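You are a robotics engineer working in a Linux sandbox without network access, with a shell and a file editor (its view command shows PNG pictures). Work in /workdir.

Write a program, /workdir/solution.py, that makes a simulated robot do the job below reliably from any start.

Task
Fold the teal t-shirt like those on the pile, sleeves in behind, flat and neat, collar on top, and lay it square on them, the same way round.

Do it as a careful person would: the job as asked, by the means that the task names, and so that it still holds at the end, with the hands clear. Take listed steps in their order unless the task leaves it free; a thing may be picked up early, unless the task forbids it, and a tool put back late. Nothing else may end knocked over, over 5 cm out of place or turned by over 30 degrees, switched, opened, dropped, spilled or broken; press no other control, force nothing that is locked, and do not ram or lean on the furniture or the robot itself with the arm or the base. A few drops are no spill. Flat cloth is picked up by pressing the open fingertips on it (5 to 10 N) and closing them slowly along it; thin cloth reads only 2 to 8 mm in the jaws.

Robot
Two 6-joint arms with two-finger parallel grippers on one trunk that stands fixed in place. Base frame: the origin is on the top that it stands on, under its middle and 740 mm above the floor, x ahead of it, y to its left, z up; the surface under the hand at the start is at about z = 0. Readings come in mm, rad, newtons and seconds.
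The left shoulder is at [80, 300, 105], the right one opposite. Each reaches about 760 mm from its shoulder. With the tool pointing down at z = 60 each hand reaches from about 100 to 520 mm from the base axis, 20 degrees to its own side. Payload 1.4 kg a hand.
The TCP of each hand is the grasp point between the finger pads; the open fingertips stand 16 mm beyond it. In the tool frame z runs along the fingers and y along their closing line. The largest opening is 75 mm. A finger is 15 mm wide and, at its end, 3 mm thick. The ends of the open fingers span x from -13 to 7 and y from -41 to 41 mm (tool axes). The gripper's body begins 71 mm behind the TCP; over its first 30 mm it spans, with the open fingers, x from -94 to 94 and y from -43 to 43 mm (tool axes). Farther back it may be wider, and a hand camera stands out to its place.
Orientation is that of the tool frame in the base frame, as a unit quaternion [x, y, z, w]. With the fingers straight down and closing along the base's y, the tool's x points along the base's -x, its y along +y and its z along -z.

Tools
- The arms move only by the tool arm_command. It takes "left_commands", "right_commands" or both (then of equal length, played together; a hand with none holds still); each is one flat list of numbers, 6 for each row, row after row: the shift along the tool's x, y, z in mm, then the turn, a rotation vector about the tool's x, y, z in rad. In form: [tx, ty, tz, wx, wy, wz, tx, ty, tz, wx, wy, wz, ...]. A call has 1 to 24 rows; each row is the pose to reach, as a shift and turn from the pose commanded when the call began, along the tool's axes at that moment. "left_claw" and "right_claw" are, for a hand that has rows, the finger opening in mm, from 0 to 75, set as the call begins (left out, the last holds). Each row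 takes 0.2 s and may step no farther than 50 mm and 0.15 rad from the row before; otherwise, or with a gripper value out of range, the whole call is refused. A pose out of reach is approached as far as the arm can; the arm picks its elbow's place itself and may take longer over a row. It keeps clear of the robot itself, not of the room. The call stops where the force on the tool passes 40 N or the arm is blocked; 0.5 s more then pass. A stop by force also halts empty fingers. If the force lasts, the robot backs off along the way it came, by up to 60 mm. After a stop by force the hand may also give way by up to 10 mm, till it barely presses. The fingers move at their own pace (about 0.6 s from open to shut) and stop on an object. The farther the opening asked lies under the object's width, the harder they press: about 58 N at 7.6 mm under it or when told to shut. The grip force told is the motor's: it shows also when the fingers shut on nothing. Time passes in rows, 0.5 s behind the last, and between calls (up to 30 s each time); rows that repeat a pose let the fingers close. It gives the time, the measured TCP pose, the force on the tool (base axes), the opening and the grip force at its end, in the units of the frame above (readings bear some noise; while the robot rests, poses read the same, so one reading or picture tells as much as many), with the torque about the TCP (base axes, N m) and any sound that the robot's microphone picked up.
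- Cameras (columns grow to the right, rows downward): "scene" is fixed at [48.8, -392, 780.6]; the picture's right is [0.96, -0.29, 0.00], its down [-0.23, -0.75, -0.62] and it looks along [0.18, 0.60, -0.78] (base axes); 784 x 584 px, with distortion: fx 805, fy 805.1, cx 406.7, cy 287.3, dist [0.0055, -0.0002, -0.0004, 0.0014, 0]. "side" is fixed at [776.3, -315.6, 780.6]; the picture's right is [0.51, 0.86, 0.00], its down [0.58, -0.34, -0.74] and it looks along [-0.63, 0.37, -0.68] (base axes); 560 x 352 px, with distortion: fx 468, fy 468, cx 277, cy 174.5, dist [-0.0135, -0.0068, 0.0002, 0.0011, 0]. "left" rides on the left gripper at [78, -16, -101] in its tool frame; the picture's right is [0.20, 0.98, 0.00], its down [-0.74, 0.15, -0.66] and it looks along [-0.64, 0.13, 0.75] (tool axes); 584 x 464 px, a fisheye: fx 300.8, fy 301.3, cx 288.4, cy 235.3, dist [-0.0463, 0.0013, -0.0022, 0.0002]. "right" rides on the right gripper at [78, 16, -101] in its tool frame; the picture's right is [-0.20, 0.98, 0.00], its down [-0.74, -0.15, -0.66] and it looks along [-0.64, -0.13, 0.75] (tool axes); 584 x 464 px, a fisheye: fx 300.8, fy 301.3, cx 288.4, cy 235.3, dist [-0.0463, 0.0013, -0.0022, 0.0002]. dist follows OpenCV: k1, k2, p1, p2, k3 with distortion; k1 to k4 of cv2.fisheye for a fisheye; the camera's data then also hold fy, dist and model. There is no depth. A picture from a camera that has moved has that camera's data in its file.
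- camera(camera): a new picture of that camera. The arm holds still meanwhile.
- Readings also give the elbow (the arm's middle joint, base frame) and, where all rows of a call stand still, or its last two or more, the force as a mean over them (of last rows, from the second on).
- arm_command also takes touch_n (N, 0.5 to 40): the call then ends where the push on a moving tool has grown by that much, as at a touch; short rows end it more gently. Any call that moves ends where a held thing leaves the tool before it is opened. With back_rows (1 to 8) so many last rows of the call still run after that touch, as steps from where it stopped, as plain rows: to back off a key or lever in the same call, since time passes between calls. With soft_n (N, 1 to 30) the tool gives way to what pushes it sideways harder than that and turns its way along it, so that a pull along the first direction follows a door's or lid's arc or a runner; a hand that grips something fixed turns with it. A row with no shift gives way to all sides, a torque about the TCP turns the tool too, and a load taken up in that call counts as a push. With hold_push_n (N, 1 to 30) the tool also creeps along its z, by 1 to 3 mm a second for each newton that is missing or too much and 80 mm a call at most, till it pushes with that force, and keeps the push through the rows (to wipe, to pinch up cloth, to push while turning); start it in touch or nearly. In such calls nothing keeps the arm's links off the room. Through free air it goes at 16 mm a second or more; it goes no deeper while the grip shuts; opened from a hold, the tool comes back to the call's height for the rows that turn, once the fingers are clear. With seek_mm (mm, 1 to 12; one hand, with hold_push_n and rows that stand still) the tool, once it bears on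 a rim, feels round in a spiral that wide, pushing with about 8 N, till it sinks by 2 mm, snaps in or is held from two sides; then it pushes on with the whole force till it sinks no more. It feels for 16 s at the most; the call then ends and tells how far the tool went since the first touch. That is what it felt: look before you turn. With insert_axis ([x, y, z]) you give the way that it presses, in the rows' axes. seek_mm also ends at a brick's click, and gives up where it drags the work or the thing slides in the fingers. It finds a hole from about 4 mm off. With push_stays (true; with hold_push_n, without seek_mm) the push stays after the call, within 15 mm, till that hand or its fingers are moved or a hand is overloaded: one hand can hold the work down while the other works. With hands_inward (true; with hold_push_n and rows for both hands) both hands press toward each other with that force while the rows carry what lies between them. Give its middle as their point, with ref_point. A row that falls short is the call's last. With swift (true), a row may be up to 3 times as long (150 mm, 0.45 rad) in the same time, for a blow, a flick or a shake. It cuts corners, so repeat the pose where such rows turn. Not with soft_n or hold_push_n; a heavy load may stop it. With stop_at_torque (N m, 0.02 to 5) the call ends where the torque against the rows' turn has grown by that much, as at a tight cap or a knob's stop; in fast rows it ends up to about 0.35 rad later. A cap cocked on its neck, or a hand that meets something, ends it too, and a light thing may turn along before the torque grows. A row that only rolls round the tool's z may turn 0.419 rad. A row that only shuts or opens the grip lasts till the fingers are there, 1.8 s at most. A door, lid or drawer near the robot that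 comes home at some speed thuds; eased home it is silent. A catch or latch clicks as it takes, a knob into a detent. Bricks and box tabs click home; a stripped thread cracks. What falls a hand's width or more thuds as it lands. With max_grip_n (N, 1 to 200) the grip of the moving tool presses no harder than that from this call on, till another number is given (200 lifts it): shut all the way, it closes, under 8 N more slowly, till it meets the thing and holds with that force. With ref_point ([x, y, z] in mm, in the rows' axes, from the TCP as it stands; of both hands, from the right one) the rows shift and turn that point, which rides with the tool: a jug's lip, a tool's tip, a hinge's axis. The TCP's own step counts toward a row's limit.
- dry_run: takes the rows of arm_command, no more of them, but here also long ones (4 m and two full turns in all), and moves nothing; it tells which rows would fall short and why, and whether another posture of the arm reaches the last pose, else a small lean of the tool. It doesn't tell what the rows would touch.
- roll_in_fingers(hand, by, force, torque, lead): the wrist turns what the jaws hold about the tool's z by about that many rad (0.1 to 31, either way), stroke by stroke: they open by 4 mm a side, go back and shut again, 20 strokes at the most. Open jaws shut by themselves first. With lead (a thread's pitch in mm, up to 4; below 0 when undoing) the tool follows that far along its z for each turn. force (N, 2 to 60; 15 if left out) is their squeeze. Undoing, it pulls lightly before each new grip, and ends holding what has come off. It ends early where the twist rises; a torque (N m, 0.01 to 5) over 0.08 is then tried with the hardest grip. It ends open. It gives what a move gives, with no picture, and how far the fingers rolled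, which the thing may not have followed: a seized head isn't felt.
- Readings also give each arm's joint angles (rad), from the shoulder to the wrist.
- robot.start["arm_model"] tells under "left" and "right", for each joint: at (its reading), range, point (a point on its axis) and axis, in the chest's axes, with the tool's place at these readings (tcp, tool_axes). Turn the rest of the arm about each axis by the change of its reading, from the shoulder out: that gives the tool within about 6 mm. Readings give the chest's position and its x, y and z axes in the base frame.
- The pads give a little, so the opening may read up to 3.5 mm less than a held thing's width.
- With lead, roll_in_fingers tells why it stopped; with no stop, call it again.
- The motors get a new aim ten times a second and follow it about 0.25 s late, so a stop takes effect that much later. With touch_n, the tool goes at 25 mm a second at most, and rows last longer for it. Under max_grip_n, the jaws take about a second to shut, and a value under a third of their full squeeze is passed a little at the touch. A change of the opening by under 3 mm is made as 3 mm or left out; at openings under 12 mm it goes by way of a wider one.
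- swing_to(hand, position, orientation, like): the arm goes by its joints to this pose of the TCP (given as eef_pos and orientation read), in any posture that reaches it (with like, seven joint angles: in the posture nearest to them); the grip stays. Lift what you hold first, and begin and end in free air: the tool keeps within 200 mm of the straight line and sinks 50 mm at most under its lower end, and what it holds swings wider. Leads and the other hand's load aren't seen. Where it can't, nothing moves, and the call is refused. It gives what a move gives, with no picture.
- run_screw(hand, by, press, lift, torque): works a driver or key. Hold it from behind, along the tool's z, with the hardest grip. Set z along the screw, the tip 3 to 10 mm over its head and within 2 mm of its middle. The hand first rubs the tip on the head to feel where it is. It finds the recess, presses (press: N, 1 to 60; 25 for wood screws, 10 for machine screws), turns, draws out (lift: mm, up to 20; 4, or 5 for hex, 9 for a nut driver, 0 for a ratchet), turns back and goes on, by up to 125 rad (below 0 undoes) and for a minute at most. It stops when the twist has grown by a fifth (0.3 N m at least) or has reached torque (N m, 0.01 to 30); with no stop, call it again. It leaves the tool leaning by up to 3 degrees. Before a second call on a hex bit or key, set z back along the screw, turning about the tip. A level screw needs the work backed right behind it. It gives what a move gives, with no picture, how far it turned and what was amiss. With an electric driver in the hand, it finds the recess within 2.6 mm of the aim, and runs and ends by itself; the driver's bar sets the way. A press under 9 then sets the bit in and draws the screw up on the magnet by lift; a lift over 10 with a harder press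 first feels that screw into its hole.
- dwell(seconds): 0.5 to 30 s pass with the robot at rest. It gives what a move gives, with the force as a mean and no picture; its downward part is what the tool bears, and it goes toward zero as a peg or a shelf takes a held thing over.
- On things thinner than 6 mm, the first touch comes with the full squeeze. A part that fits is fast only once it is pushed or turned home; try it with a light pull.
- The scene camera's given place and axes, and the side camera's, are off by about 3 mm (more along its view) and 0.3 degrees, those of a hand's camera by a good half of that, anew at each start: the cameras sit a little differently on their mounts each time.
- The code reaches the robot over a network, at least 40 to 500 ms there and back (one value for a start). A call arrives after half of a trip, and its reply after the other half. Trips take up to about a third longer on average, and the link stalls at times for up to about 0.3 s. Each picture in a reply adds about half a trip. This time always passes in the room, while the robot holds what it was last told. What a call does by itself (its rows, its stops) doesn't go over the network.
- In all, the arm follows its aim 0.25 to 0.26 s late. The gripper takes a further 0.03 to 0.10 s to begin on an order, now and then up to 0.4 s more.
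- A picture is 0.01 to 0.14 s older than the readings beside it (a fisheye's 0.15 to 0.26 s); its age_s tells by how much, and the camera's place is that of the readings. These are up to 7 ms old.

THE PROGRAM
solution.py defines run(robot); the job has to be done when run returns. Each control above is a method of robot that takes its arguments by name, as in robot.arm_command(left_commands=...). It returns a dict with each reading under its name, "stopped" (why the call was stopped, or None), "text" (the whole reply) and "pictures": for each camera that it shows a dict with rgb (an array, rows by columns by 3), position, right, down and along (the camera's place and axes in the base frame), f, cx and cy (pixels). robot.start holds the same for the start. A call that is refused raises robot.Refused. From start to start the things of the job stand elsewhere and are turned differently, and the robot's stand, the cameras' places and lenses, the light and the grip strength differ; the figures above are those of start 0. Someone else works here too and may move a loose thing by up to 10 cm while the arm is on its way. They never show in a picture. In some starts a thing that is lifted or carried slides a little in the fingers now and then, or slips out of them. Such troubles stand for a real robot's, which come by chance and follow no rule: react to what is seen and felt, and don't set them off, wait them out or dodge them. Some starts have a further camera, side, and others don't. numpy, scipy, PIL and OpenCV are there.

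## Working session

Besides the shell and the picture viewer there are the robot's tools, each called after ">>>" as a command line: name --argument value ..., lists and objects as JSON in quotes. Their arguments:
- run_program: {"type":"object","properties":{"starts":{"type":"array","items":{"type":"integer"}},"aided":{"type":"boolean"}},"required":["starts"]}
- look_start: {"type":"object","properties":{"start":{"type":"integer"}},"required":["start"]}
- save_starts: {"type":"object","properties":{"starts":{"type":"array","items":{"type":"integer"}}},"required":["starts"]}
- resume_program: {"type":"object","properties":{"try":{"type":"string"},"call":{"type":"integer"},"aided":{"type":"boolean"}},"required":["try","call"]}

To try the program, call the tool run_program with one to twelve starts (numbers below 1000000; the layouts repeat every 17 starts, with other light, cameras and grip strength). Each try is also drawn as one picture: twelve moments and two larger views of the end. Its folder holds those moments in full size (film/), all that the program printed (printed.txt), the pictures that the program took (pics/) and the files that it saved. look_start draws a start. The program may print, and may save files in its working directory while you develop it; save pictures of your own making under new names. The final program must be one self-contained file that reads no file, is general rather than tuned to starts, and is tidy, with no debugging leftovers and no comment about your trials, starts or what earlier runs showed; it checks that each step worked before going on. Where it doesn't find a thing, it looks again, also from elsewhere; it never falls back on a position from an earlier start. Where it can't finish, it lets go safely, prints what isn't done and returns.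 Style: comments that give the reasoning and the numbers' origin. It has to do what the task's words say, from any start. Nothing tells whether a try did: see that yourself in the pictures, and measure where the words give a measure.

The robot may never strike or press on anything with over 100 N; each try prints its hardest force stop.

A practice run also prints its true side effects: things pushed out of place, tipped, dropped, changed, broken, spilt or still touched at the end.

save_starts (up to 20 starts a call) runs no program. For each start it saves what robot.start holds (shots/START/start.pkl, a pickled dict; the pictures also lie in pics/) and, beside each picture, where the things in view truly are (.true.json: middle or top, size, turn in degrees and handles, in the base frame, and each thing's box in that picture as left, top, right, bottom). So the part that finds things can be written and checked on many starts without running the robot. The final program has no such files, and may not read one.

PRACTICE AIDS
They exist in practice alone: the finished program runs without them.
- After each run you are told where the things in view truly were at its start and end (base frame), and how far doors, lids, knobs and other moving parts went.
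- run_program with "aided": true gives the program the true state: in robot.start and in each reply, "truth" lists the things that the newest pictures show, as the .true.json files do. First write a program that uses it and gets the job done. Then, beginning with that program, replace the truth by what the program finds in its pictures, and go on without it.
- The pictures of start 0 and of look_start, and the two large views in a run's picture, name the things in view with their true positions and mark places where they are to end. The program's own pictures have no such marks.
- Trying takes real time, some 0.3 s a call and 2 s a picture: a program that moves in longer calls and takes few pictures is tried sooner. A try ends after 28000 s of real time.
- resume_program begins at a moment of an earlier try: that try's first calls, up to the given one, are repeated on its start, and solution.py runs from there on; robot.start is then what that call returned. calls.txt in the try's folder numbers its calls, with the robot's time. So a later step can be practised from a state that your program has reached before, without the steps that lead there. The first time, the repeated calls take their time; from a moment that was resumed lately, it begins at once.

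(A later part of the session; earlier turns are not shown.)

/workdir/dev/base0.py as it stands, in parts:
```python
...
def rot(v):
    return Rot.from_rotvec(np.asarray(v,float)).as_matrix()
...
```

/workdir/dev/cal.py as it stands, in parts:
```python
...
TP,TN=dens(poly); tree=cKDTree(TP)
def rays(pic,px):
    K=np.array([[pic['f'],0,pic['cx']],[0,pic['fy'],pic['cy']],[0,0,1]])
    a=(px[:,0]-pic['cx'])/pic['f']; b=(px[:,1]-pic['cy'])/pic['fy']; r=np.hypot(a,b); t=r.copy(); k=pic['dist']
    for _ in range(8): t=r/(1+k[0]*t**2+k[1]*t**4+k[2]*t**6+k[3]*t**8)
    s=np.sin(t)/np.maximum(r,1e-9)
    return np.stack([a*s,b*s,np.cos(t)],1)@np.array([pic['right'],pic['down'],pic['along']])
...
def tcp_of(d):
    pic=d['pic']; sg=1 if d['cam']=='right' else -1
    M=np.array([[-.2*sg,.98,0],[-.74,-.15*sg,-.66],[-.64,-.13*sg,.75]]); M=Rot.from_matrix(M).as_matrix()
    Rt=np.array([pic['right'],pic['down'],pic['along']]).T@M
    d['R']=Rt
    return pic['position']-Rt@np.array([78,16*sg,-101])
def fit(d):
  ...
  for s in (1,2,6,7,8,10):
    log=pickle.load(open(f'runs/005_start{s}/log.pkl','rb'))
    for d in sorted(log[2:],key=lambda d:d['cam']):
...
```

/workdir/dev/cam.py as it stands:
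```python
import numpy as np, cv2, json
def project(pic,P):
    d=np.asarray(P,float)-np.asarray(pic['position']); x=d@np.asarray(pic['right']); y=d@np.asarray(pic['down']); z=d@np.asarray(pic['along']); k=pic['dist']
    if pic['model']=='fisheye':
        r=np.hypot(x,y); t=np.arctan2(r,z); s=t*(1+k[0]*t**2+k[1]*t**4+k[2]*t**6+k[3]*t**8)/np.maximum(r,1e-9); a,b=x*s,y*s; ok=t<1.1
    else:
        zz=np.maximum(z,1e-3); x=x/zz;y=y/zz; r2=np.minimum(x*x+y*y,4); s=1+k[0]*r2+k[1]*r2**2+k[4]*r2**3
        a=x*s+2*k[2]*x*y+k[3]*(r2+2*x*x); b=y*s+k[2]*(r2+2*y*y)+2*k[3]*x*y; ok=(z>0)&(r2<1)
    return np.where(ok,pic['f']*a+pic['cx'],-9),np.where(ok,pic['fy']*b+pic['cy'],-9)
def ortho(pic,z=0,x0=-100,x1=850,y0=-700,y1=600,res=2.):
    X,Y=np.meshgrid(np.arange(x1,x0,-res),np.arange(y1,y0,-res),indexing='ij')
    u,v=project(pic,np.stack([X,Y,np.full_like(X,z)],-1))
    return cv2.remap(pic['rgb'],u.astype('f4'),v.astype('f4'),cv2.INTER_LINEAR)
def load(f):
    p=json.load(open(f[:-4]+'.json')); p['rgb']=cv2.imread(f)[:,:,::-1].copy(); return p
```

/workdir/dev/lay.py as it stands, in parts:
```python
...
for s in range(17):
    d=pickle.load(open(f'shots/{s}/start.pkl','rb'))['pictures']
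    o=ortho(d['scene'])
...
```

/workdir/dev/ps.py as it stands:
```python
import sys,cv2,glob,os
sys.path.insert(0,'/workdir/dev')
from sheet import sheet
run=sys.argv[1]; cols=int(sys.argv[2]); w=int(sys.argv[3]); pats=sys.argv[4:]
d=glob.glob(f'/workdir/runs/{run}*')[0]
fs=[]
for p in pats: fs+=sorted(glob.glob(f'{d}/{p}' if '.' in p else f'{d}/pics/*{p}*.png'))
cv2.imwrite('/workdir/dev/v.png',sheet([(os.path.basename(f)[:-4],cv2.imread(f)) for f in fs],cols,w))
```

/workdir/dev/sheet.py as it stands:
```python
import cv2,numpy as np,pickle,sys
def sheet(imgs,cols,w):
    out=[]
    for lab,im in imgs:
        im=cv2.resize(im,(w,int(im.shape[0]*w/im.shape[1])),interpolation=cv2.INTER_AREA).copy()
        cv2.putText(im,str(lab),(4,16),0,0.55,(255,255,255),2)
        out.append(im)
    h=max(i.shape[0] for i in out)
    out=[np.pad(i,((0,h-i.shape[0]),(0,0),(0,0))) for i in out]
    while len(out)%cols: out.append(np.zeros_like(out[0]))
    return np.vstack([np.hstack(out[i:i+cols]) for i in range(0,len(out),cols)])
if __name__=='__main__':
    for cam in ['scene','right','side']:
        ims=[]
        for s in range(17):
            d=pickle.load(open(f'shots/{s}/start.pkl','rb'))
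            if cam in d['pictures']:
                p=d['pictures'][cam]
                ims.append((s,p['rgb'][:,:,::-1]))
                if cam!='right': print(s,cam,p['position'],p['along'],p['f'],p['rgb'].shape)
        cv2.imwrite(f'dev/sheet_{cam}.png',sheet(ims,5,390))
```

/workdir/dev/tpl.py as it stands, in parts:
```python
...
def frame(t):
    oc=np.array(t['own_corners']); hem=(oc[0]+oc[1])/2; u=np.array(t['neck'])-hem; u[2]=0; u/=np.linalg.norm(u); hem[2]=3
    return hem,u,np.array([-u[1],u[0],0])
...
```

```bash
cd /workdir; python3 dev/ps.py 005_start1 5 390 left; cp dev/v.png dev/v2.png; cat > dev/cal2.py <<'E'
import sys; sys.path.insert(0,'dev')
from cal import *
def edge2(pic):
    im=cv2.GaussianBlur(pic['rgb'].astype('f4'),(0,0),.8); s=im.sum(2)+30
    t=(im[...,1]-im[...,0])/s; teal=t>0.0
    core=t>0.06; table=(t<-0.06)&(s>110)&((im[...,1]-im[...,2])/s<.16)
    k=np.ones((5,5),'u1')
    e=teal&~cv2.erode(teal.astype('u1'),np.ones((3,3),'u1')).astype(bool)&(cv2.dilate(core.astype('u1'),k)>0)&(cv2.dilate(table.astype('u1'),k)>0)
    y,x=np.nonzero(e); return np.stack([x,y],1).astype(float)
for s in (1,2,6,7,8,10):
    log=pickle.load(open(f'runs/005_start{s}/log.pkl','rb')); st=pickle.load(open(f'shots/{s}/start.pkl','rb'))
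    for h in ('left','right'):
        K=Kin(st,h); V=[]
        for d in log:
            if d['cam']!=h: continue
            pic=d['pic']; tcp=tcp_of(d); q,e=K.ik(tcp,d['R']); p,R,P,A=K.fk(q)
            Rr=rays(pic,edge2(pic)[::3]); Rr=Rr[Rr[:,2]<-.35]
            # gravity torque proxy
            masses=[(P[2]+P[1])/2,(P[2]+P[3])/2,P[4],(P[5]+p)/2]; w=[1.4,1.,.5,.8]; first=[1,2,3,5]
            tau=np.array([sum(wi*np.cross(m-P[j],[0,0,-9.8e-3])@A[j] for m,wi,f in zip(masses,w,first) if f>=j) for j in range(6)])
            V.append((pic,Rr,P,A,tau,tcp))
        t=[t for t in log[0]['truth'] if 'teal' in t['name']][0]; hem,u,v=frame(t)
        def res(x,mode,split=False):
            out=[]
            for pic,Rr,P,A,tau,tcp in V:
                dq=x[:6]/300
                if mode>0: dq=dq+np.r_[0,x[6:9],0,0]*tau/3000
                w=dq@A; o=pic['position']+dq@np.cross(A,pic['position']-P)
                if mode>1: o=o+x[9:12]
                dd=Rr@rot(w).T; L=(ZE-o[2])/dd[:,2]; Q=o+L[:,None]*dd-hem; Q=np.stack([Q@u,Q@v],1)
                _,i=tree.query(Q); out.append(((Q-TP[i])*TN[i]).sum(1))
            return out if split else np.r_[np.concatenate(out),x*.1]
        ZE=4
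        for mode in (0,1,2):
            x=np.zeros(12)
            for f in (15,3): x=least_squares(res,x,loss='cauchy',f_scale=f,args=(mode,)).x
            r=res(x,mode,True)
            print(s,h,mode,'dq',np.degrees(x[:6]/300).round(1),x[6:].round(1),'rms',[round(float(np.percentile(abs(a),80)),1) if len(a) else 0 for a in r])
E
python3 dev/cal2.py
```

```text
1 left 0 dq [ 1.3  0.7 -0.7 -0.   2.1  0.7] [0. 0. 0. 0. 0. 0.] rms [4.2, 3.3, 3.7, 7.5, 2.4, 3.1, 3.3, 3.1, 4.6, 2.9, 6.1, 10.6, 4.6, 4.6]
1 left 1 dq [ 0.7 -0.8 -0.5 -0.5  1.6  0.1] [ 5.1  8.4 10.2  0.   0.   0. ] rms [3.3, 2.7, 2.8, 7.1, 3.2, 3.2, 4.0, 2.9, 1.3, 3.2, 3.5, 5.4, 6.0, 4.3]
1 left 2 dq [ 0.5 -3.3  5.  -2.1  1.6  0. ] [ 11.8 -16.6  33.9   5.3  -6.8   5.5] rms [4.4, 2.6, 2.5, 6.5, 3.3, 3.4, 1.6, 2.5, 1.6, 3.0, 3.5, 3.6, 6.9, 1.9]
1 right 0 dq [-0.3  1.  -1.5  3.   0.2  2.2] [0. 0. 0. 0. 0. 0.] rms [6.2, 3.0, 2.2, 7.0, 7.1, 3.9, 4.8, 3.7, 1.5, 4.7, 4.3, 11.5, 6.2, 7.0]
1 right 1 dq [-0.4 -0.1  1.3  1.3  0.2  2.1] [  2.6 -14.9  47.9   0.    0.    0. ] rms [7.5, 2.3, 2.3, 3.2, 4.4, 4.7, 4.2, 2.7, 2.3, 4.7, 6.5, 9.6, 5.9, 7.8]
1 right 2 dq [ 0.1 -3.1  1.6  1.8 -0.2  2.2] [ 9.3  5.5 33.4 15.4  3.1 -2.7] rms [4.5, 2.6, 2.4, 2.5, 2.2, 4.8, 1.5, 3.7, 2.3, 3.0, 3.2, 10.3, 5.0, 2.3]
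2 left 0 dq [ 1.4 -0.5 -0.4 -1.1  2.7  4.3] [0. 0. 0. 0. 0. 0.] rms [8.2, 4.0, 2.0, 3.2, 4.0, 2.1, 3.2, 11.3, 7.8, 2.5, 3.8, 5.6, 3.0, 6.0]
2 left 1 dq [ 1.  -3.   2.  -1.8  2.2  3.8] [ 10.1 -10.5  25.6   0.    0.    0. ] rms [6.8, 2.5, 2.7, 2.6, 3.5, 1.7, 1.9, 5.8, 3.0, 3.3, 2.5, 4.6, 2.2, 5.2]
2 left 2 dq [ 0.4 -2.4  4.5 -3.3  2.5  3.6] [  9.6 -26.5  42.9  -3.4  -4.5   8.3] rms [5.6, 2.7, 2.5, 2.3, 2.9, 2.2, 1.3, 4.4, 4.0, 3.2, 2.1, 3.2, 2.2, 3.6]
2 right 0 dq [ 0.6  0.6 -1.6  2.2  1.5  3.2] [0. 0. 0. 0. 0. 0.] rms [3.7, 2.2, 2.4, 3.6, 3.5, 6.1, 2.4, 2.4, 3.3, 3.2, 3.1, 2.4, 4.3, 5.3]
2 right 1 dq [ 0.4 -0.1 -2.1  1.3  1.4  3. ] [ 1. 16. 18.  0.  0.  0.] rms [5.0, 2.1, 2.1, 1.9, 3.0, 3.9, 2.6, 1.3, 1.3, 3.6, 3.4, 2.3, 3.4, 5.9]
2 right 2 dq [ 0.6 -2.6  0.8  0.6  1.1  3. ] [ 6.7 10.9 27.6  8.9  3.2  0.9] rms [3.2, 1.9, 2.0, 1.1, 1.8, 3.4, 1.1, 1.8, 1.9, 2.4, 2.7, 2.6, 3.6, 2.3]
6 left 0 dq [ 0.6  1.  -1.   0.4  0.2 -3.5] [0. 0. 0. 0. 0. 0.] rms [548.3, 4.0, 2.3, 5.5, 3.0, 2.1, 4.6, 1.5, 1.2, 3.7, 4.0, 6.7, 3.1, 554.9]
6 left 1 dq [ 0.5  0.1  2.7 -0.8  0.2 -3.4] [  3.3 -30.   39.6   0.    0.    0. ] rms [548.9, 3.4, 2.4, 2.7, 2.2, 2.1, 3.2, 1.4, 2.0, 4.2, 4.8, 6.4, 2.8, 555.1]
6 left 2 dq [ 0.2 -2.2  3.6 -0.7  0.1 -3.6] [  8.2 -20.9  28.6   7.1  -6.1  -1.9] rms [541.6, 3.0, 2.1, 2.1, 3.1, 2.4, 1.3, 1.5, 2.2, 3.2, 3.6, 5.0, 2.3, 548.7]
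6 right 0 dq [ 0.2  1.8 -2.8  3.1  1.7  2.9] [0. 0. 0. 0. 0. 0.] rms [7.6, 3.4, 2.6, 2.9, 3.2, 4.4, 4.9, 2.1, 2.0, 3.1, 3.7, 2.4, 2.4, 7.6]
6 right 1 dq [ 0.2  1.9 -3.1  2.9  1.6  2.8] [-1.1  5.5  2.2  0.   0.   0. ] rms [8.4, 2.9, 2.4, 2.6, 3.3, 3.8, 5.3, 1.9, 1.7, 3.2, 3.7, 2.6, 2.2, 8.3]
6 right 2 dq [ 0.5 -1.5  1.3  1.6  1.1  2.7] [ 7.  -6.2 25.6 10.9  1.2  2. ] rms [4.1, 2.8, 2.1, 1.9, 2.4, 2.9, 1.6, 2.0, 0.8, 1.9, 2.7, 2.6, 2.2, 3.2]
7 left 0 dq [ 0.1  2.1 -2.3  4.3  2.8  0.4] [0. 0. 0. 0. 0. 0.] rms [12.2, 7.0, 3.4, 8.7, 11.0, 6.1, 15.8, 6.4, 3.9, 4.9, 6.7, 9.1, 7.1, 13.2]
7 left 1 dq [ 0.4  3.4 -1.2  4.3  3.1  0.7] [ -5.5 -18.4  12.4   0.    0.    0. ] rms [15.5, 4.7, 3.3, 7.3, 9.4, 4.8, 14.6, 3.1, 3.0, 4.3, 8.6, 8.0, 5.2, 16.0]
7 left 2 dq [ 1.2 -3.   5.6  2.3  1.9  0.6] [  9.  -27.   33.5  26.1   3.1  -0.5] rms [3.5, 2.9, 2.3, 5.4, 3.8, 2.5, 2.3, 2.0, 1.7, 2.9, 3.2, 6.2, 3.0, 2.4]
7 right 0 dq [ 0.1  0.7 -1.2  1.2  0.4  1.7] [0. 0. 0. 0. 0. 0.] rms [7.3, 2.6, 2.3, 3.4, 4.7, 3.6, 2.8, 1.3, 1.9, 3.1, 3.6, 5.4, 2.3, 5.3]
7 right 1 dq [-0.   0.2 -1.6  1.   0.4  1.6] [1.9 6.6 5.1 0.  0.  0. ] rms [6.9, 2.5, 2.4, 3.3, 6.3, 2.1, 2.5, 1.5, 0.6, 2.9, 2.5, 5.6, 2.3, 4.9]
7 right 2 dq [ 0.3 -0.3 -1.4  0.9  0.3  1.7] [ 2.7  9.9  5.5  3.9 -1.  -0.1] rms [5.1, 2.3, 2.2, 3.3, 5.6, 2.2, 2.0, 1.3, 0.9, 2.8, 2.7, 5.6, 2.3, 3.0]
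8 left 0 dq [-0.8  2.2 -2.8  3.7 -0.5 -0.4] [0. 0. 0. 0. 0. 0.] rms [6.5, 5.2, 2.3, 4.8, 7.1, 4.2, 10.4, 3.6, 1.2, 3.3, 6.1, 5.3, 4.7, 8.5]
8 left 1 dq [-0.8  3.1 -3.7  3.6 -0.4 -0.3] [-4.2  6.7  2.7  0.   0.   0. ] rms [7.6, 4.2, 2.2, 3.4, 5.7, 3.3, 10.3, 2.4, 1.3, 3.5, 6.3, 4.7, 3.7, 9.4]
8 left 2 dq [-0.3 -3.2  5.1  1.3 -1.  -0.4] [ 10.5 -25.1  40.4  17.2  -2.2   0.6] rms [2.8, 3.3, 1.9, 2.6, 1.8, 1.5, 1.6, 2.9, 1.1, 1.9, 4.0, 3.0, 1.9, 2.1]
8 right 0 dq [ 0.7 -2.2  3.1 -4.9 -1.  -1. ] [0. 0. 0. 0. 0. 0.] rms [4.8, 4.3, 9.3, 3.3, 5.3, 2.9, 34.6, 7.1, 5.0, 2.6, 9.2, 29.2, 4.7, 3.7]
8 right 1 dq [ 0.6 -3.6  6.2 -3.8 -1.1 -1.4] [ 12.8 -46.2  20.6   0.    0.    0. ] rms [5.0, 2.5, 2.8, 3.7, 6.0, 2.8, 36.1, 5.5, 3.7, 2.9, 5.6, 11.9, 2.9, 2.7]
8 right 2 dq [-0.1 -1.4  5.7 -4.3 -1.1 -1.6] [  9.7 -52.9  31.3  -9.6  -0.    6.7] rms [3.1, 3.3, 2.7, 5.0, 3.4, 3.2, 34.8, 3.4, 2.8, 3.2, 6.7, 7.9, 3.6, 3.1]
10 left 0 dq [ 0.5 -0.3 -0.3  0.2 -0.4  1.5] [0. 0. 0. 0. 0. 0.] rms [3.3, 2.6, 3.3, 3.3, 3.3, 3.3, 3.3, 6.8, 7.1, 2.9, 3.4, 14.7, 2.6, 3.4]
10 left 1 dq [ 0.  -2.4  1.3 -1.  -0.8  1. ] [ 7.8 -0.2 32.3  0.   0.   0. ] rms [2.5, 2.1, 1.6, 2.0, 2.3, 2.1, 2.6, 2.3, 2.1, 2.6, 2.5, 5.5, 2.2, 2.5]
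10 left 2 dq [-0.2 -2.6  1.7 -0.9 -0.7  1. ] [ 8.6 -5.1 31.  -1.2 -1.9 -0.4] rms [2.5, 2.0, 1.8, 1.9, 2.4, 2.1, 2.3, 2.1, 1.8, 2.4, 2.3, 5.5, 2.2, 2.3]
10 right 0 dq [ 0.5 -1.1  1.4 -1.5 -0.6  2.6] [0. 0. 0. 0. 0. 0.] rms [4.6, 3.3, 4.3, 1.7, 2.2, 2.7, 1.5, 4.2, 2.5, 2.4, 5.6, 17.6, 3.4, 4.4]
10 right 1 dq [ 0.3 -2.5  3.7 -1.7 -0.8  2.2] [  8.6 -21.5  17.8   0.    0.    0. ] rms [3.4, 2.0, 2.3, 1.5, 2.1, 2.5, 1.1, 1.9, 1.4, 2.4, 2.8, 11.8, 2.1, 3.0]
10 right 2 dq [ 0.3 -1.6  2.8 -1.6 -0.7  2.3] [  6.7 -19.8  16.3  -2.5  -1.7   0.1] rms [2.7, 2.1, 2.1, 1.6, 2.0, 2.5, 1.0, 1.7, 1.3, 2.6, 2.8, 12.3, 2.2, 2.4]
```

View /workdir/dev/v2.png

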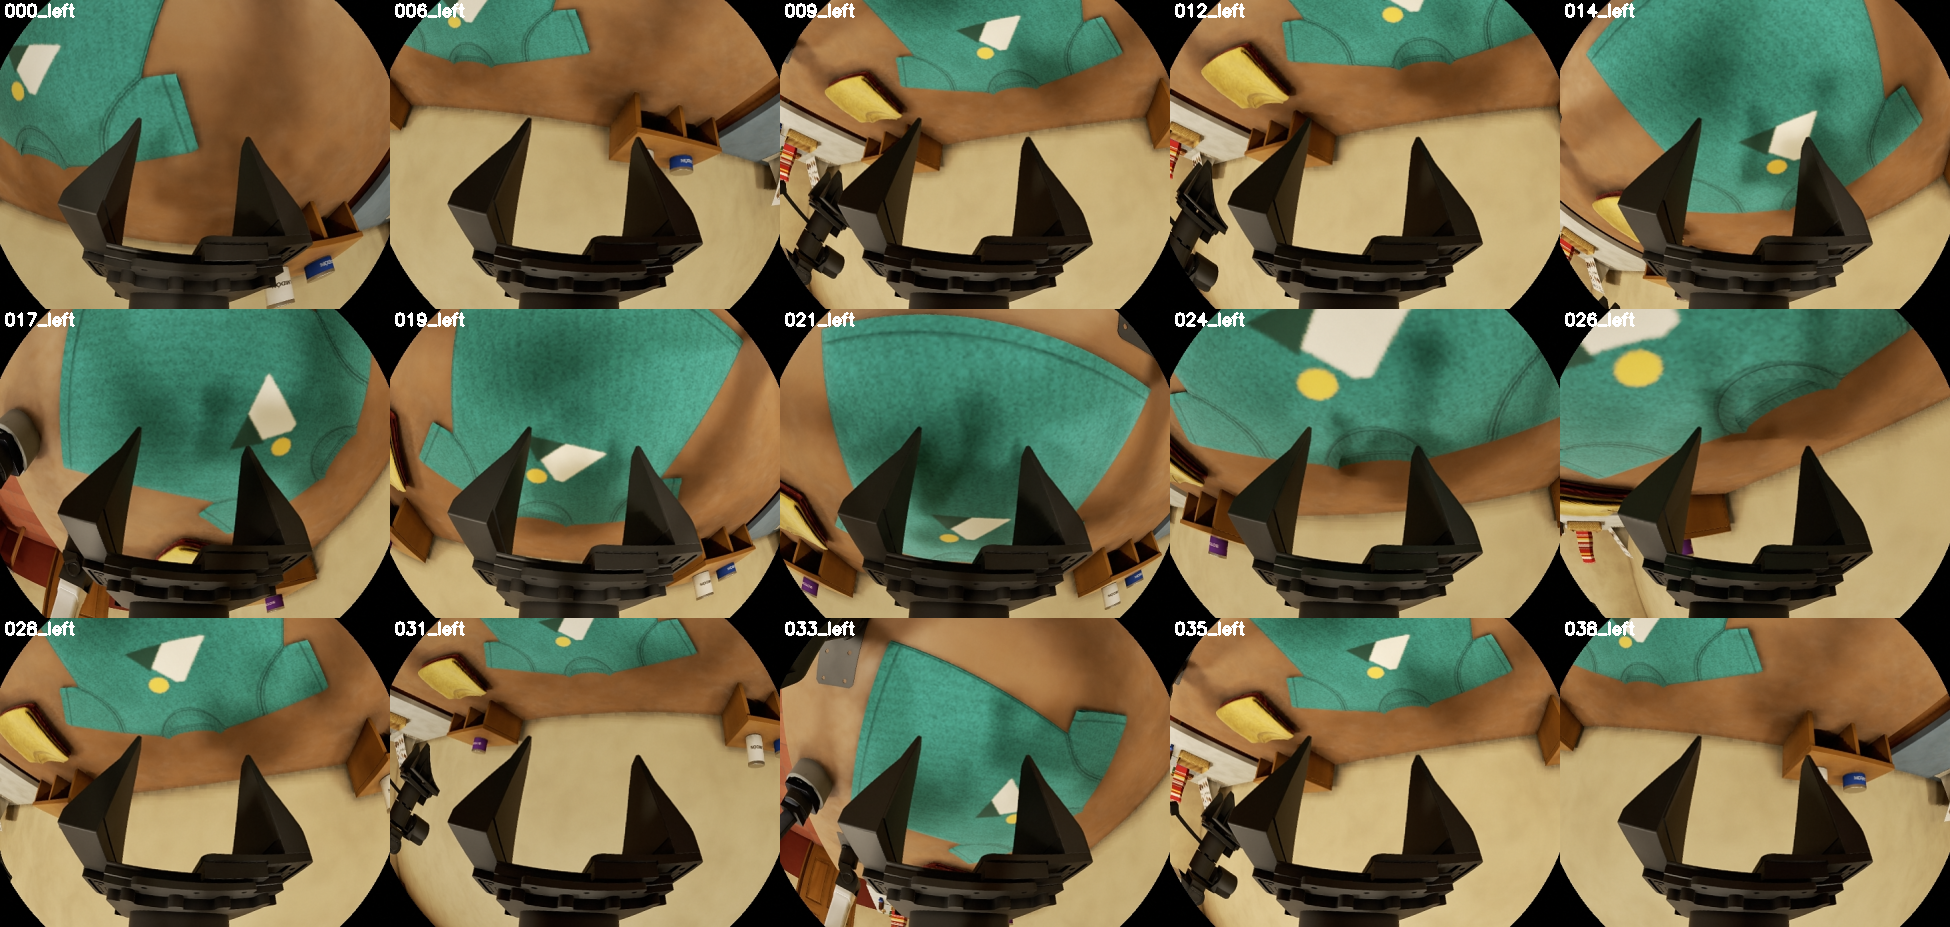

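```bash
cd /workdir; cat > dev/p1_base.py <<'E'
import cv2
import numpy as np
from scipy.spatial import cKDTree
from scipy.spatial.transform import Rotation

HANDS = ("left", "right")
UP = np.array([0.0, 0.0, 1.0])
TIP = 16.0          # the fingertips stand this far beyond the TCP (robot's data)
rad = np.radians


class GiveUp(Exception):
    """A step failed and can't be put right."""


# ---------------------------------------------------------------- geometry

def rot(w):
    return cv2.Rodrigues(np.asarray(w, float))[0]


def rotvec(R):
    return Rotation.from_matrix(R).as_rotvec()


def unit(v):
    return np.asarray(v, float) / np.linalg.norm(v)


def heading(yaw):
    return np.array([np.cos(yaw), np.sin(yaw), 0.0])


def wrap(a):
    return (a + np.pi) % (2 * np.pi) - np.pi


def tool(yaw, pitch=0.0, roll=0.0):
    """Fingers down with the hand's camera looking along yaw and the jaws closing across it;
    pitch swings the tips forward, roll swings them to the left."""
    return rot([0, 0, yaw]) @ rot([roll, 0, 0]) @ rot([0, -pitch, 0]) @ np.diag([-1.0, 1.0, -1.0])


class Frame:
    """A place and heading on the table: u runs towards the collar, v to the left of it."""

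    def __init__(self, origin, yaw):
        self.origin = np.array([origin[0], origin[1], 0.0])
        self.yaw = float(yaw)
        self.u, self.v = heading(yaw), heading(yaw + np.pi / 2)

    def at(self, u, v, z=0.0):
        return self.origin + u * self.u + v * self.v + z * UP

    def local(self, points):
        d = np.asarray(points, float)[..., :2] - self.origin[:2]
        return np.stack([d @ self.u[:2], d @ self.v[:2]], -1)

    def __repr__(self):
        return "(%.0f, %.0f, %.1f deg)" % (*self.origin[:2], np.degrees(self.yaw))


# ---------------------------------------------------------------- arms

class Arm:
    """One arm's kinematics, and how its true pose differs from the one that it reads.
    Poses are (place of the point between the fingertips, tool axes)."""

    # The error's parameters: six joint offsets (rad), the sag of joints 2 to 4 (rad per N m)
    # and a shift (mm). Means and spreads are those of a calibration against a known outline.
    ERROR_MEAN = np.array([0, -.02, .02, 0, 0, 0, .0023, -.003, .008, 0, 0, 0])
    ERROR_SPREAD = np.array([.012, .02, .03, .05, .04, .05, .001, .003, .004, 10, 6, 5])
    STIFFNESS = np.array([80, 80, 80, 30, 10, 10]) * 1e3    # N mm per rad, from pressing on the top

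    def __init__(self, name, start):
        model = start["arm_model"][name]
        self.name, self.side = name, 1 if name == "left" else -1
        self.used = [i for i, a in enumerate(model["axis"]) if np.linalg.norm(a) > 0.5]
        chest = np.array(start["chest position"])
        self.q0 = np.array(model["at"])[self.used]
        self.limits = np.array(model["range"])[self.used]
        self.points = np.array(model["point"])[self.used] + chest
        self.axes = np.array([unit(model["axis"][i]) for i in self.used])
        self.R0 = Rotation.from_matrix(np.array(model["tool_axes"]).T).as_matrix()
        self.tip0 = np.array(model["tcp"]) + chest + TIP * self.R0[:, 2]
        self.base = self.points[0] * [1, 1, 0]
        self.error = self.ERROR_MEAN.copy()
        self.read(start)
        self.aim = self.reading         # the commanded pose, as the motors count

    def read(self, reply):
        R = Rotation.from_quat(reply[self.name + "_orientation"]).as_matrix()
        self.reading = (np.array(reply[self.name + "_eef_pos"]) + TIP * R[:, 2], R)
        self.q = np.array(reply[self.name + "_joint angles"])[self.used]
        self.gap = reply[self.name + "_finger_gap"]
        self.force = np.array(reply[self.name + "_force"])

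    def forward(self, q):
        """Tip, tool axes, and each joint's point and axis at these angles."""
        R, t = np.eye(3), np.zeros(3)
        points, axes = np.empty((6, 3)), np.empty((6, 3))
        for i in range(6):
            points[i], axes[i] = R @ self.points[i] + t, R @ self.axes[i]
            R = R @ rot(self.axes[i] * (q[i] - self.q0[i]))
            t = points[i] - R @ self.points[i]
        return R @ self.tip0 + t, R @ self.R0, points, axes

    def inverse(self, pose, q=None, margin=0.0):
        """Joint angles for a pose, and by how many mm they miss it (1 rad counts as 200 mm)."""
        low, high = self.limits[:, 0] + margin, self.limits[:, 1] - margin
        if q is None:
            d = pose[0] - self.base
            q = np.r_[np.arctan2(d[1], d[0]) * self.axes[0][2], self.q0[1:]]
        q, last = np.clip(q, low, high), np.inf
        for _ in range(40):
            tip, R, points, axes = self.forward(q)
            e = np.r_[pose[0] - tip, 200 * cv2.Rodrigues(pose[1] @ R.T)[0].ravel()]
            miss = np.linalg.norm(e)
            if miss < 0.3 or abs(last - miss) < 0.02:
                break
            last = miss
            J = np.vstack([np.cross(axes, tip - points).T, 200 * axes.T])
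            dq = np.linalg.solve(J.T @ J + 100 * np.eye(6), J.T @ e)
            q = np.clip(q + dq * min(1.0, 0.5 / np.abs(dq).max()), low, high)
        return q, miss

    def error_map(self, q):
        """The linear map from the error's parameters to the hand's (shift at the origin, turn)."""
        tip, _, points, axes = self.forward(q)
        # rough masses (kg) of upper arm, forearm, wrist and gripper, for the joints' loads
        links = [((points[1] + points[2]) / 2, 1.4, 1), ((points[2] + points[3]) / 2, 1.0, 2),
                 (points[4], 0.5, 3), ((points[5] + tip) / 2, 0.8, 5)]
        load = [sum(m * np.cross(c - points[j], -9.8e-3 * UP) @ axes[j] for c, m, on in links if on >= j)
                for j in (1, 2, 3)]
        screws = np.vstack([np.cross(points, axes).T, axes.T])
        return np.hstack([screws, screws[:, 1:4] * load, np.eye(6)[:, :3]])

    def corrected(self, pose, q, sign=1):
        """A read pose made true (sign 1), or a true one as the motors would read it (-1)."""
        e = sign * self.error_map(q) @ self.error
        return pose[0] + e[:3] + np.cross(e[3:], pose[0]), rot(e[3:]) @ pose[1]

    @property
    def pose(self):
        return self.corrected(self.reading, self.q)

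    def for_motors(self, pose, q=None):
        q, _ = self.inverse(pose, q)
        return self.corrected(pose, q, -1), q

    def reaches(self, pose, margin=0.06):
        """Whether the true pose can be taken, with every joint that far (rad) from its end and
        the elbow bent by 20 degrees more, where the arm still follows its aim well."""
        aim, q = self.for_motors(pose)
        q, miss = self.inverse(aim, q, margin)
        return miss < 1.5 and q[2] > self.limits[2, 0] + 0.45

    def pressing(self, newtons):
        """The aim that makes the soft joints press straight down from where the hand stands."""
        tip, _, points, axes = self.forward(self.q)
        J = np.cross(axes, tip - points)
        dq = J @ (-newtons * UP) / self.STIFFNESS
        return self.reading[0] + dq @ J, rot(dq @ axes) @ self.reading[1]


def between(a, b, t):
    return a[0] + (b[0] - a[0]) * t, a[1] @ rot(t * rotvec(a[1].T @ b[1]))


class Robot:
    """Moves the hands through true poses; keeps track of what the arms were told."""

    def __init__(self, robot):
        self.robot = robot
        self.arms = {h: Arm(h, robot.start) for h in HANDS}
        self.fixed = [c for c in robot.start["pictures"] if c not in HANDS]
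        self.reply = robot.start

    def play(self, aims, claws=None, **options):
        """Run rows of aims (as the motors count). True if all were run to their end."""
        count = len(next(iter(aims.values())))
        for first in range(0, count, 24):
            call = dict(options)
            for h, rows in aims.items():
                tip, R = self.arms[h].aim
                flat = []
                for p, Q in rows[first:first + 24]:
                    flat += [*(R.T @ (p - TIP * Q[:, 2] - tip + TIP * R[:, 2])), *rotvec(R.T @ Q)]
                call[h + "_commands"] = [float(x) for x in flat]
                if claws and claws.get(h) is not None and first == 0:
                    call[h + "_claw"] = float(claws[h])
            self.reply = self.robot.arm_command(**call)
            whole = not self.reply["stopped"] and "out of reach" not in self.reply["text"]
            for h, arm in self.arms.items():
                arm.read(self.reply)
                if h in aims:
                    arm.aim = aims[h][first:first + 24][-1] if whole else arm.reading
            if not whole:
                note("cut short:", self.reply["stopped"], [l for l in self.reply["text"].split("\n") if "reach" in l])
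                return False
        return True

    def rows(self, ways, step):
        """Straight rows through each hand's true waypoints, the hands keeping in step."""
        aims = {}
        for h, way in ways.items():
            q, aims[h] = self.arms[h].q, [self.arms[h].aim]
            for pose in way:
                aim, q = self.arms[h].for_motors(pose, q)
                aims[h].append(aim)
        rows = {h: [] for h in ways}
        for k in range(len(next(iter(ways.values())))):
            legs = {h: aims[h][k:k + 2] for h in ways}
            n = max(int(np.ceil(max(np.linalg.norm(b[0] - a[0]) / step,
                                    np.linalg.norm(rotvec(a[1].T @ b[1])) / 0.14, 1e-3))) for a, b in legs.values())
            for h, (a, b) in legs.items():
                rows[h] += [between(a, b, (i + 1) / n) for i in range(n)]
        return rows

    def move(self, ways, step=40.0, claws=None, rest=0, **options):
        rows = self.rows(ways, step)
        return self.play({h: r + r[-1:] * rest for h, r in rows.items()}, claws, **options)

    def hold(self, hands, rows=1, claws=None, **options):
        return self.play({h: [self.arms[h].aim] * rows for h in hands}, claws, **options)

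    def travel(self, goals, claws=None):
        """Take empty hands to true poses by their joints, a way that is in reach throughout."""
        plans = {}
        for h, pose in goals.items():
            arm = self.arms[h]
            aim, q = arm.for_motors(pose)
            plans[h] = (arm.inverse(arm.aim, arm.q)[0], arm.inverse(aim, q)[0], aim)
        for n in range(1, 49):
            rows = {}
            for h, (qa, qb, aim) in plans.items():
                arm = self.arms[h]
                rows[h] = [arm.aim] + [arm.forward(qa + (qb - qa) * i / n)[:2] for i in range(1, n)] + [aim]
            if all(np.linalg.norm(b[0] - a[0]) < 46 and np.linalg.norm(rotvec(a[1].T @ b[1])) < 0.145
                   for r in rows.values() for a, b in zip(r, r[1:])):
                break
        whole = self.play({h: r[1:] for h, r in rows.items()}, claws)
        self.settle(goals)
        return whole

    def settle(self, hands):
        """In free air a lasting gap between aim and reading is sag or lost count: take it over."""
        for h in hands:
            arm = self.arms[h]
            arm.aim = between(arm.aim, arm.reading, 0.5)

    def look(self, camera):
        picture = self.robot.camera(camera=camera)["pictures"][camera]
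        return View(picture, self.arms.get(camera))
E
cat > dev/p2_see.py <<'E'


# ---------------------------------------------------------------- seeing

class View:
    """A picture, sorted into teal cloth, yellow cloth and bare top, with its camera."""

    def __init__(self, picture, arm=None):
        self.picture, self.arm = picture, arm
        self.place = np.array(picture["position"], float)
        self.axes = np.array([picture[k] for k in ("right", "down", "along")], float)
        self.error_map = arm.error_map(arm.q) if arm else None
        self.own = np.zeros(6)      # this picture's own shift and turn, beyond its arm's error
        r, g, b = cv2.split(cv2.GaussianBlur(picture["rgb"].astype(np.float32), (0, 0), 0.8))
        total = r + g + b + 30      # the 30 keeps the grain of dark parts from counting as colour
        # Shares of the brightness hold under shadows and exposure. Green less red: teal 0.1 to
        # 0.3, the top -0.08 to -0.2, the robot near 0. Green less blue: yellow over 0.2.
        self.green, self.warm, self.bright = (g - r) / total, (g - b) / total, total
        self.teal = (self.green > 0.06) & (self.warm > -0.05) & (total > 95)
        self.yellow = (self.warm + self.green > 0.125) & (self.green < 0.02) & (total > 150)
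        self.bare = (self.green < -0.055) & (self.warm + self.green < 0.07) & (total > 110)

    def camera(self):
        """The camera's true place and axes."""
        e = self.own.copy()
        if self.arm:
            a = self.error_map @ self.arm.error
            e += np.r_[a[:3] + np.cross(a[3:], self.place), a[3:]]
        return self.place + e[:3], self.axes @ rot(e[3:]).T

    def lens(self, x, y, z):
        """Directions in the camera's axes to pixels."""
        p = self.picture
        k = p.get("dist", np.zeros(5))
        if p.get("model") == "fisheye":
            r = np.hypot(x, y)
            t = np.arctan2(r, z)
            s = t * (1 + t**2 * (k[0] + t**2 * (k[1] + t**2 * (k[2] + t**2 * k[3])))) / np.maximum(r, 1e-9)
            a, b, seen = x * s, y * s, t < 1.04      # the lens's circle ends at about 61 degrees
        else:
            x, y = x / np.maximum(z, 1e-3), y / np.maximum(z, 1e-3)
            r = np.minimum(x * x + y * y, 2.0)
            s = 1 + r * (k[0] + r * (k[1] + r * k[4]))
            a = x * s + 2 * k[2] * x * y + k[3] * (r + 2 * x * x)
            b = y * s + 2 * k[3] * x * y + k[2] * (r + 2 * y * y)
            seen = r < 2.0
        return np.where(seen, p["f"] * a + p["cx"], -9), np.where(seen, p.get("fy", p["f"]) * b + p["cy"], -9)

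    def rays(self, pixels):
        """Pixels to unit directions in the camera's axes."""
        p = self.picture
        K = np.array([[p["f"], 0, p["cx"]], [0, p.get("fy", p["f"]), p["cy"]], [0, 0, 1.0]])
        if len(pixels) == 0:
            return np.zeros((0, 3))
        undo = cv2.fisheye.undistortPoints if p.get("model") == "fisheye" else cv2.undistortPoints
        flat = undo(np.asarray(pixels, float)[:, None], K, np.asarray(p.get("dist", np.zeros(5)), float))[:, 0]
        d = np.c_[flat, np.ones(len(flat))]
        return d / np.linalg.norm(d, axis=1)[:, None]

    def sample(self, image, points):
        """The image's values where these points of the room appear; 0 outside the picture."""
        place, axes = self.camera()
        x, y = self.lens(*np.moveaxis((points - place) @ axes.T, -1, 0))
        return cv2.remap(image.astype(np.float32), x.astype(np.float32), y.astype(np.float32), cv2.INTER_LINEAR)

    def ground(self, rays, z):
        """Where rays meet the level z."""
        place, axes = self.camera()
        d = rays @ axes
        return place + d * ((z - place[2]) / np.minimum(d[:, 2], -1e-3))[:, None]

    def rim(self, inside, core, outside):
        """Rays to the pixels where a colour ends against another (not where the robot hides it)."""
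        def near(mask, size):
            return cv2.dilate(mask.astype(np.uint8), np.ones((size, size), np.uint8)) > 0
        core = cv2.morphologyEx(core.astype(np.uint8), cv2.MORPH_OPEN, np.ones((3, 3), np.uint8))
        rows, columns = np.nonzero(inside & near(~inside, 3) & near(core, 5) & near(outside, 7))
        rays = self.rays(np.c_[columns, rows])
        return rays[(rays @ self.camera()[1])[:, 2] < -0.35]     # flatter rays are too unsure

    def teal_rim(self):
        return self.rim(self.green > 0.02, self.teal, self.bare)


def grid(frame, u, v, z, cell):
    """Points of a level patch: rows go along u, columns along v."""
    a, b = np.meshgrid(np.arange(*u, cell), np.arange(*v, cell), indexing="ij")
    return frame.origin + a[..., None] * frame.u + b[..., None] * frame.v + z * UP


def vote(views, points, colour):
    """For each point +1 where the views show that colour, -1 for another, 0 where none sees it.
    A view counts the more, the more steeply it looks down on the point."""
    total, weight = 0.0, 1e-3
    for view in views:
        d = points - view.camera()[0]
        steep = (d[..., 2] ** 2 / (d ** 2).sum(-1)) ** 2
        known = view.sample(view.teal | view.yellow | view.bare, points) * steep
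        total = total + 2 * view.sample(getattr(view, colour), points) * steep - known
        weight = weight + known
    return total / weight


class Outline:
    """A closed outline, symmetric about u, given by its left half from bottom to top."""

    def __init__(self, half):
        self.corners = np.array([(u, -v) for u, v in half[::-1] if v] + list(half), float)
        points, normals = [], []
        for a, b in zip(self.corners, np.roll(self.corners, -1, 0)):
            n, t = int(np.linalg.norm(b - a)), unit(b - a)
            points += list(a + (b - a) * np.arange(n)[:, None] / n)
            normals += [(-t[1], t[0])] * n
        self.points, self.normals, self.tree = np.array(points), np.array(normals), cKDTree(points)

    def offsets(self, local):
        """How far outside the outline points lie, its normals there, and their plain distance."""
        distance, i = self.tree.query(local)
        return ((local - self.points[i]) * self.normals[i]).sum(1), self.normals[i], distance

    def find(self, views, colour, z):
        """The rough frame in which the outline best covers that colour, in any direction."""
        cell, u, v = 8.0, (-300, 1000), (-1000, 800)
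        seen = vote(views, grid(Frame((0, 0), 0), u, v, z, cell), colour).astype(np.float32)
        middle = self.corners.mean(0)
        half = int(np.linalg.norm(self.corners - middle, axis=1).max() / cell) + 2
        best = (-np.inf, None)
        for yaw in rad(np.arange(0, 360, 5)):
            turned = (self.corners - middle) @ rot([0, 0, yaw])[:2, :2].T / cell + half
            shape = np.zeros((2 * half + 1,) * 2, np.float32)
            cv2.fillPoly(shape, [np.round(turned[:, ::-1] * 16).astype(np.int32)], 1.0, shift=4)
            _, score, _, (j, i) = cv2.minMaxLoc(cv2.matchTemplate(seen, shape, cv2.TM_CCORR))
            if score > best[0]:
                centre = Frame((u[0] + (i + half) * cell, v[0] + (j + half) * cell), yaw)
                best = (score, Frame(centre.at(*-middle), yaw), score / shape.sum())
        return best[1], best[2]


# The spread shirt (mm), measured in a fixed camera's picture, from the middle of its hem: hem
# corner, armpit, sleeve end, shoulder seam, collar and the back of the neck.
SHIRT = Outline([(0, 166), (261, 167), (246, 203), (336, 260), (397, 162), (436, 64), (448, 54),
                 (439, 44), (434, 24), (433, 0)])
CLOTH_Z = 4.0       # the height of the spread shirt's rim


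def calibrate(views, arms, frame):
    """Fit the shirt's frame, both arms' errors and each picture's own small error together, so
    that the rims in all pictures fall on the outline. Gives the frame and each view's share of
    rim points within 5 mm of it."""
    rims = [v.teal_rim() for v in views]
    rims = [r[::len(r) // 250 + 1] for r in rims]
    first = {h: 3 + 12 * i for i, h in enumerate(HANDS)}
    size = 27 + 6 * len(views)
    # a fixed camera is good to 3 mm and 0.3 degrees (robot's data); a hand's adds its joints' play
    own = [[1.5] * 3 + [.007] * 3 if v.arm else [3.0] * 3 + [.005] * 3 for v in views]
    spread = np.r_[1e3, 1e3, 10, Arm.ERROR_SPREAD, Arm.ERROR_SPREAD, np.ravel(own)]
    for tolerance in (30, 30, 20, 15, 10, 7, 5, 4, 3, 3, 3, 3):
        off = np.r_[0, 0, 0, np.ravel([arms[h].error - Arm.ERROR_MEAN for h in HANDS]),
                    np.ravel([v.own for v in views])]
        H, g, shares = np.diag(spread ** -2.0), -off / spread ** 2, []
        for k, (view, rays) in enumerate(zip(views, rims)):
            if len(rays) < 20:
                shares.append(None)
                continue
            points = view.ground(rays, CLOTH_Z)
            miss, n, distance = SHIRT.offsets(frame.local(points))
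            n = n[:, :1] * frame.u + n[:, 1:] * frame.v
            d = points - view.camera()[0]
            pull = n - np.outer((n * d).sum(1) / d[:, 2], UP)   # the miss's change as the ray shifts
            J = np.zeros((len(miss), size))
            J[:, :2], J[:, 2] = -n[:, :2], -np.cross(points - frame.origin, n)[:, 2]
            J[:, 27 + 6 * k:33 + 6 * k] = np.c_[pull, np.cross(d, pull)]
            if view.arm:
                at = first[view.arm.name]
                J[:, at:at + 12] = np.c_[pull, np.cross(points, pull)] @ view.error_map
            # neighbouring rim points err alike: each is given 5 mm, more where the ray lies flat
            weight = 1 / (25 * (pull ** 2).sum(1)) / (1 + (distance / tolerance) ** 2) ** 2
            H, g = H + J.T @ (J * weight[:, None]), g - J.T @ (weight * miss)
            shares.append(float(np.mean(distance < 5)))
        step = np.linalg.solve(H, g)
        frame = Frame(frame.origin[:2] + step[:2], frame.yaw + step[2])
        for h in HANDS:
            arms[h].error = arms[h].error + step[first[h]:first[h] + 12]
        for k, view in enumerate(views):
            view.own = view.own + step[27 + 6 * k:33 + 6 * k]
    return frame, shares


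def look_pose(arm, azimuth, reach, z, spin=0.0, pitch=0.0):
    """A pose by its bearing from the arm's foot (degrees, towards the other arm) and distance."""
    yaw = -arm.side * rad(azimuth)
    return arm.base + reach * heading(yaw) + z * UP, tool(yaw - arm.side * rad(spin), rad(pitch))
E
cat > dev/p8_dev.py <<'E'


import os, pickle, time
LOG=[]
def note(*a):
    print(*[np.round(x,1) if isinstance(x,(np.ndarray,float)) else x for x in a], flush=True)
def variant():
    return int(os.getcwd().split('start')[-1].split('_')[0])
def truth(bot):
    T=bot.robot.start.get('truth') if 'truth' not in bot.reply else bot.reply['truth']
    return {t['name']:t for t in T} if T else {}
def true_frame(t):
    oc=np.array(t['own_corners']); hem=(oc[0]+oc[1])/2; u=np.array(t['neck'])-hem
    return Frame(hem,np.arctan2(u[1],u[0]))
def show(bot,tag):
    for h,a in bot.arms.items():
        note(' ',tag,h[0],'t',bot.reply['clock'],'tip',a.pose[0],'lag',a.reading[0]-a.aim[0],np.degrees(rotvec(a.reading[1]@a.aim[1].T)),'F',a.force,'gap',a.gap,bot.reply[h+'_grip_force'])
def topdown(views,frame,u=(-80,520),v=(-320,320),z=4,cell=1.):
    P=grid(frame,u,v,z,cell); tot=0; w=1e-9
    for vw in views:
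        d=P-vw.camera()[0]; s=(d[...,2]**2/(d**2).sum(-1))**4/(d**2).sum(-1)*1e5*vw.picture['f']**2/9e4
        ok=(vw.bright>150)&((abs(vw.green)>.04)|(vw.warm>.12)|((vw.bright>560)&bool(vw.arm)))
        k=(vw.sample(ok,P)*s)**2
        tot=tot+vw.sample(vw.picture['rgb'],P)*k[...,None]; w=w+k
    im=(tot/w[...,None]).astype('u1')[::-1,::-1,::-1].copy()
    for a in np.arange(np.ceil(u[0]/50)*50,u[1],50):
        for b in np.arange(np.ceil(v[0]/50)*50,v[1],50): cv2.drawMarker(im,(int((v[1]-b)/cell)-1,int((u[1]-a)/cell)-1),(255,255,255) if a and b else (0,0,255),0,5)
    return im
E
cat > dev/e4.py <<'E'
def run(robot):
    t0=time.time(); bot=Robot(robot); A=bot.arms
    views=[View(robot.start['pictures'][c],A.get(c)) for c in robot.start['pictures']]
    for a in [(15,330,125,35),(50,235,130,0),(55,170,130,-35),(30,400,100,10,20)]:
        bot.travel({h:look_pose(A[h],*a) for h in HANDS},claws={h:0 for h in HANDS}); show(bot,'look')
        views+=[bot.look(h) for h in HANDS]
    t=time.process_time()
    f,sc=SHIRT.find(views,'teal',CLOTH_Z); note('rough',f,sc*100,time.process_time()-t)
    f,sh=calibrate(views,A,f); note('fine',f,[None if s is None else round(s,2) for s in sh],time.process_time()-t)
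    note('truth',true_frame(truth(bot)['teal t-shirt']))
    for h in HANDS: note(h,np.degrees(A[h].error[:6]),A[h].error[6:9]*1e3,A[h].error[9:])
    cv2.imwrite('top.png',topdown(views,f))
    pickle.dump((robot.start,[(v.picture,v.arm and v.arm.name,v.error_map) for v in views]),open('log.pkl','wb'))
E
cat > dev/mk.sh <<'E'
cd /workdir; cat dev/p[1-8]_*.py dev/$1.py > solution.py; python3 -m py_compile solution.py && echo built; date
E
sh dev/mk.sh e4
```

```text
built
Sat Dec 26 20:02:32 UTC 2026
```

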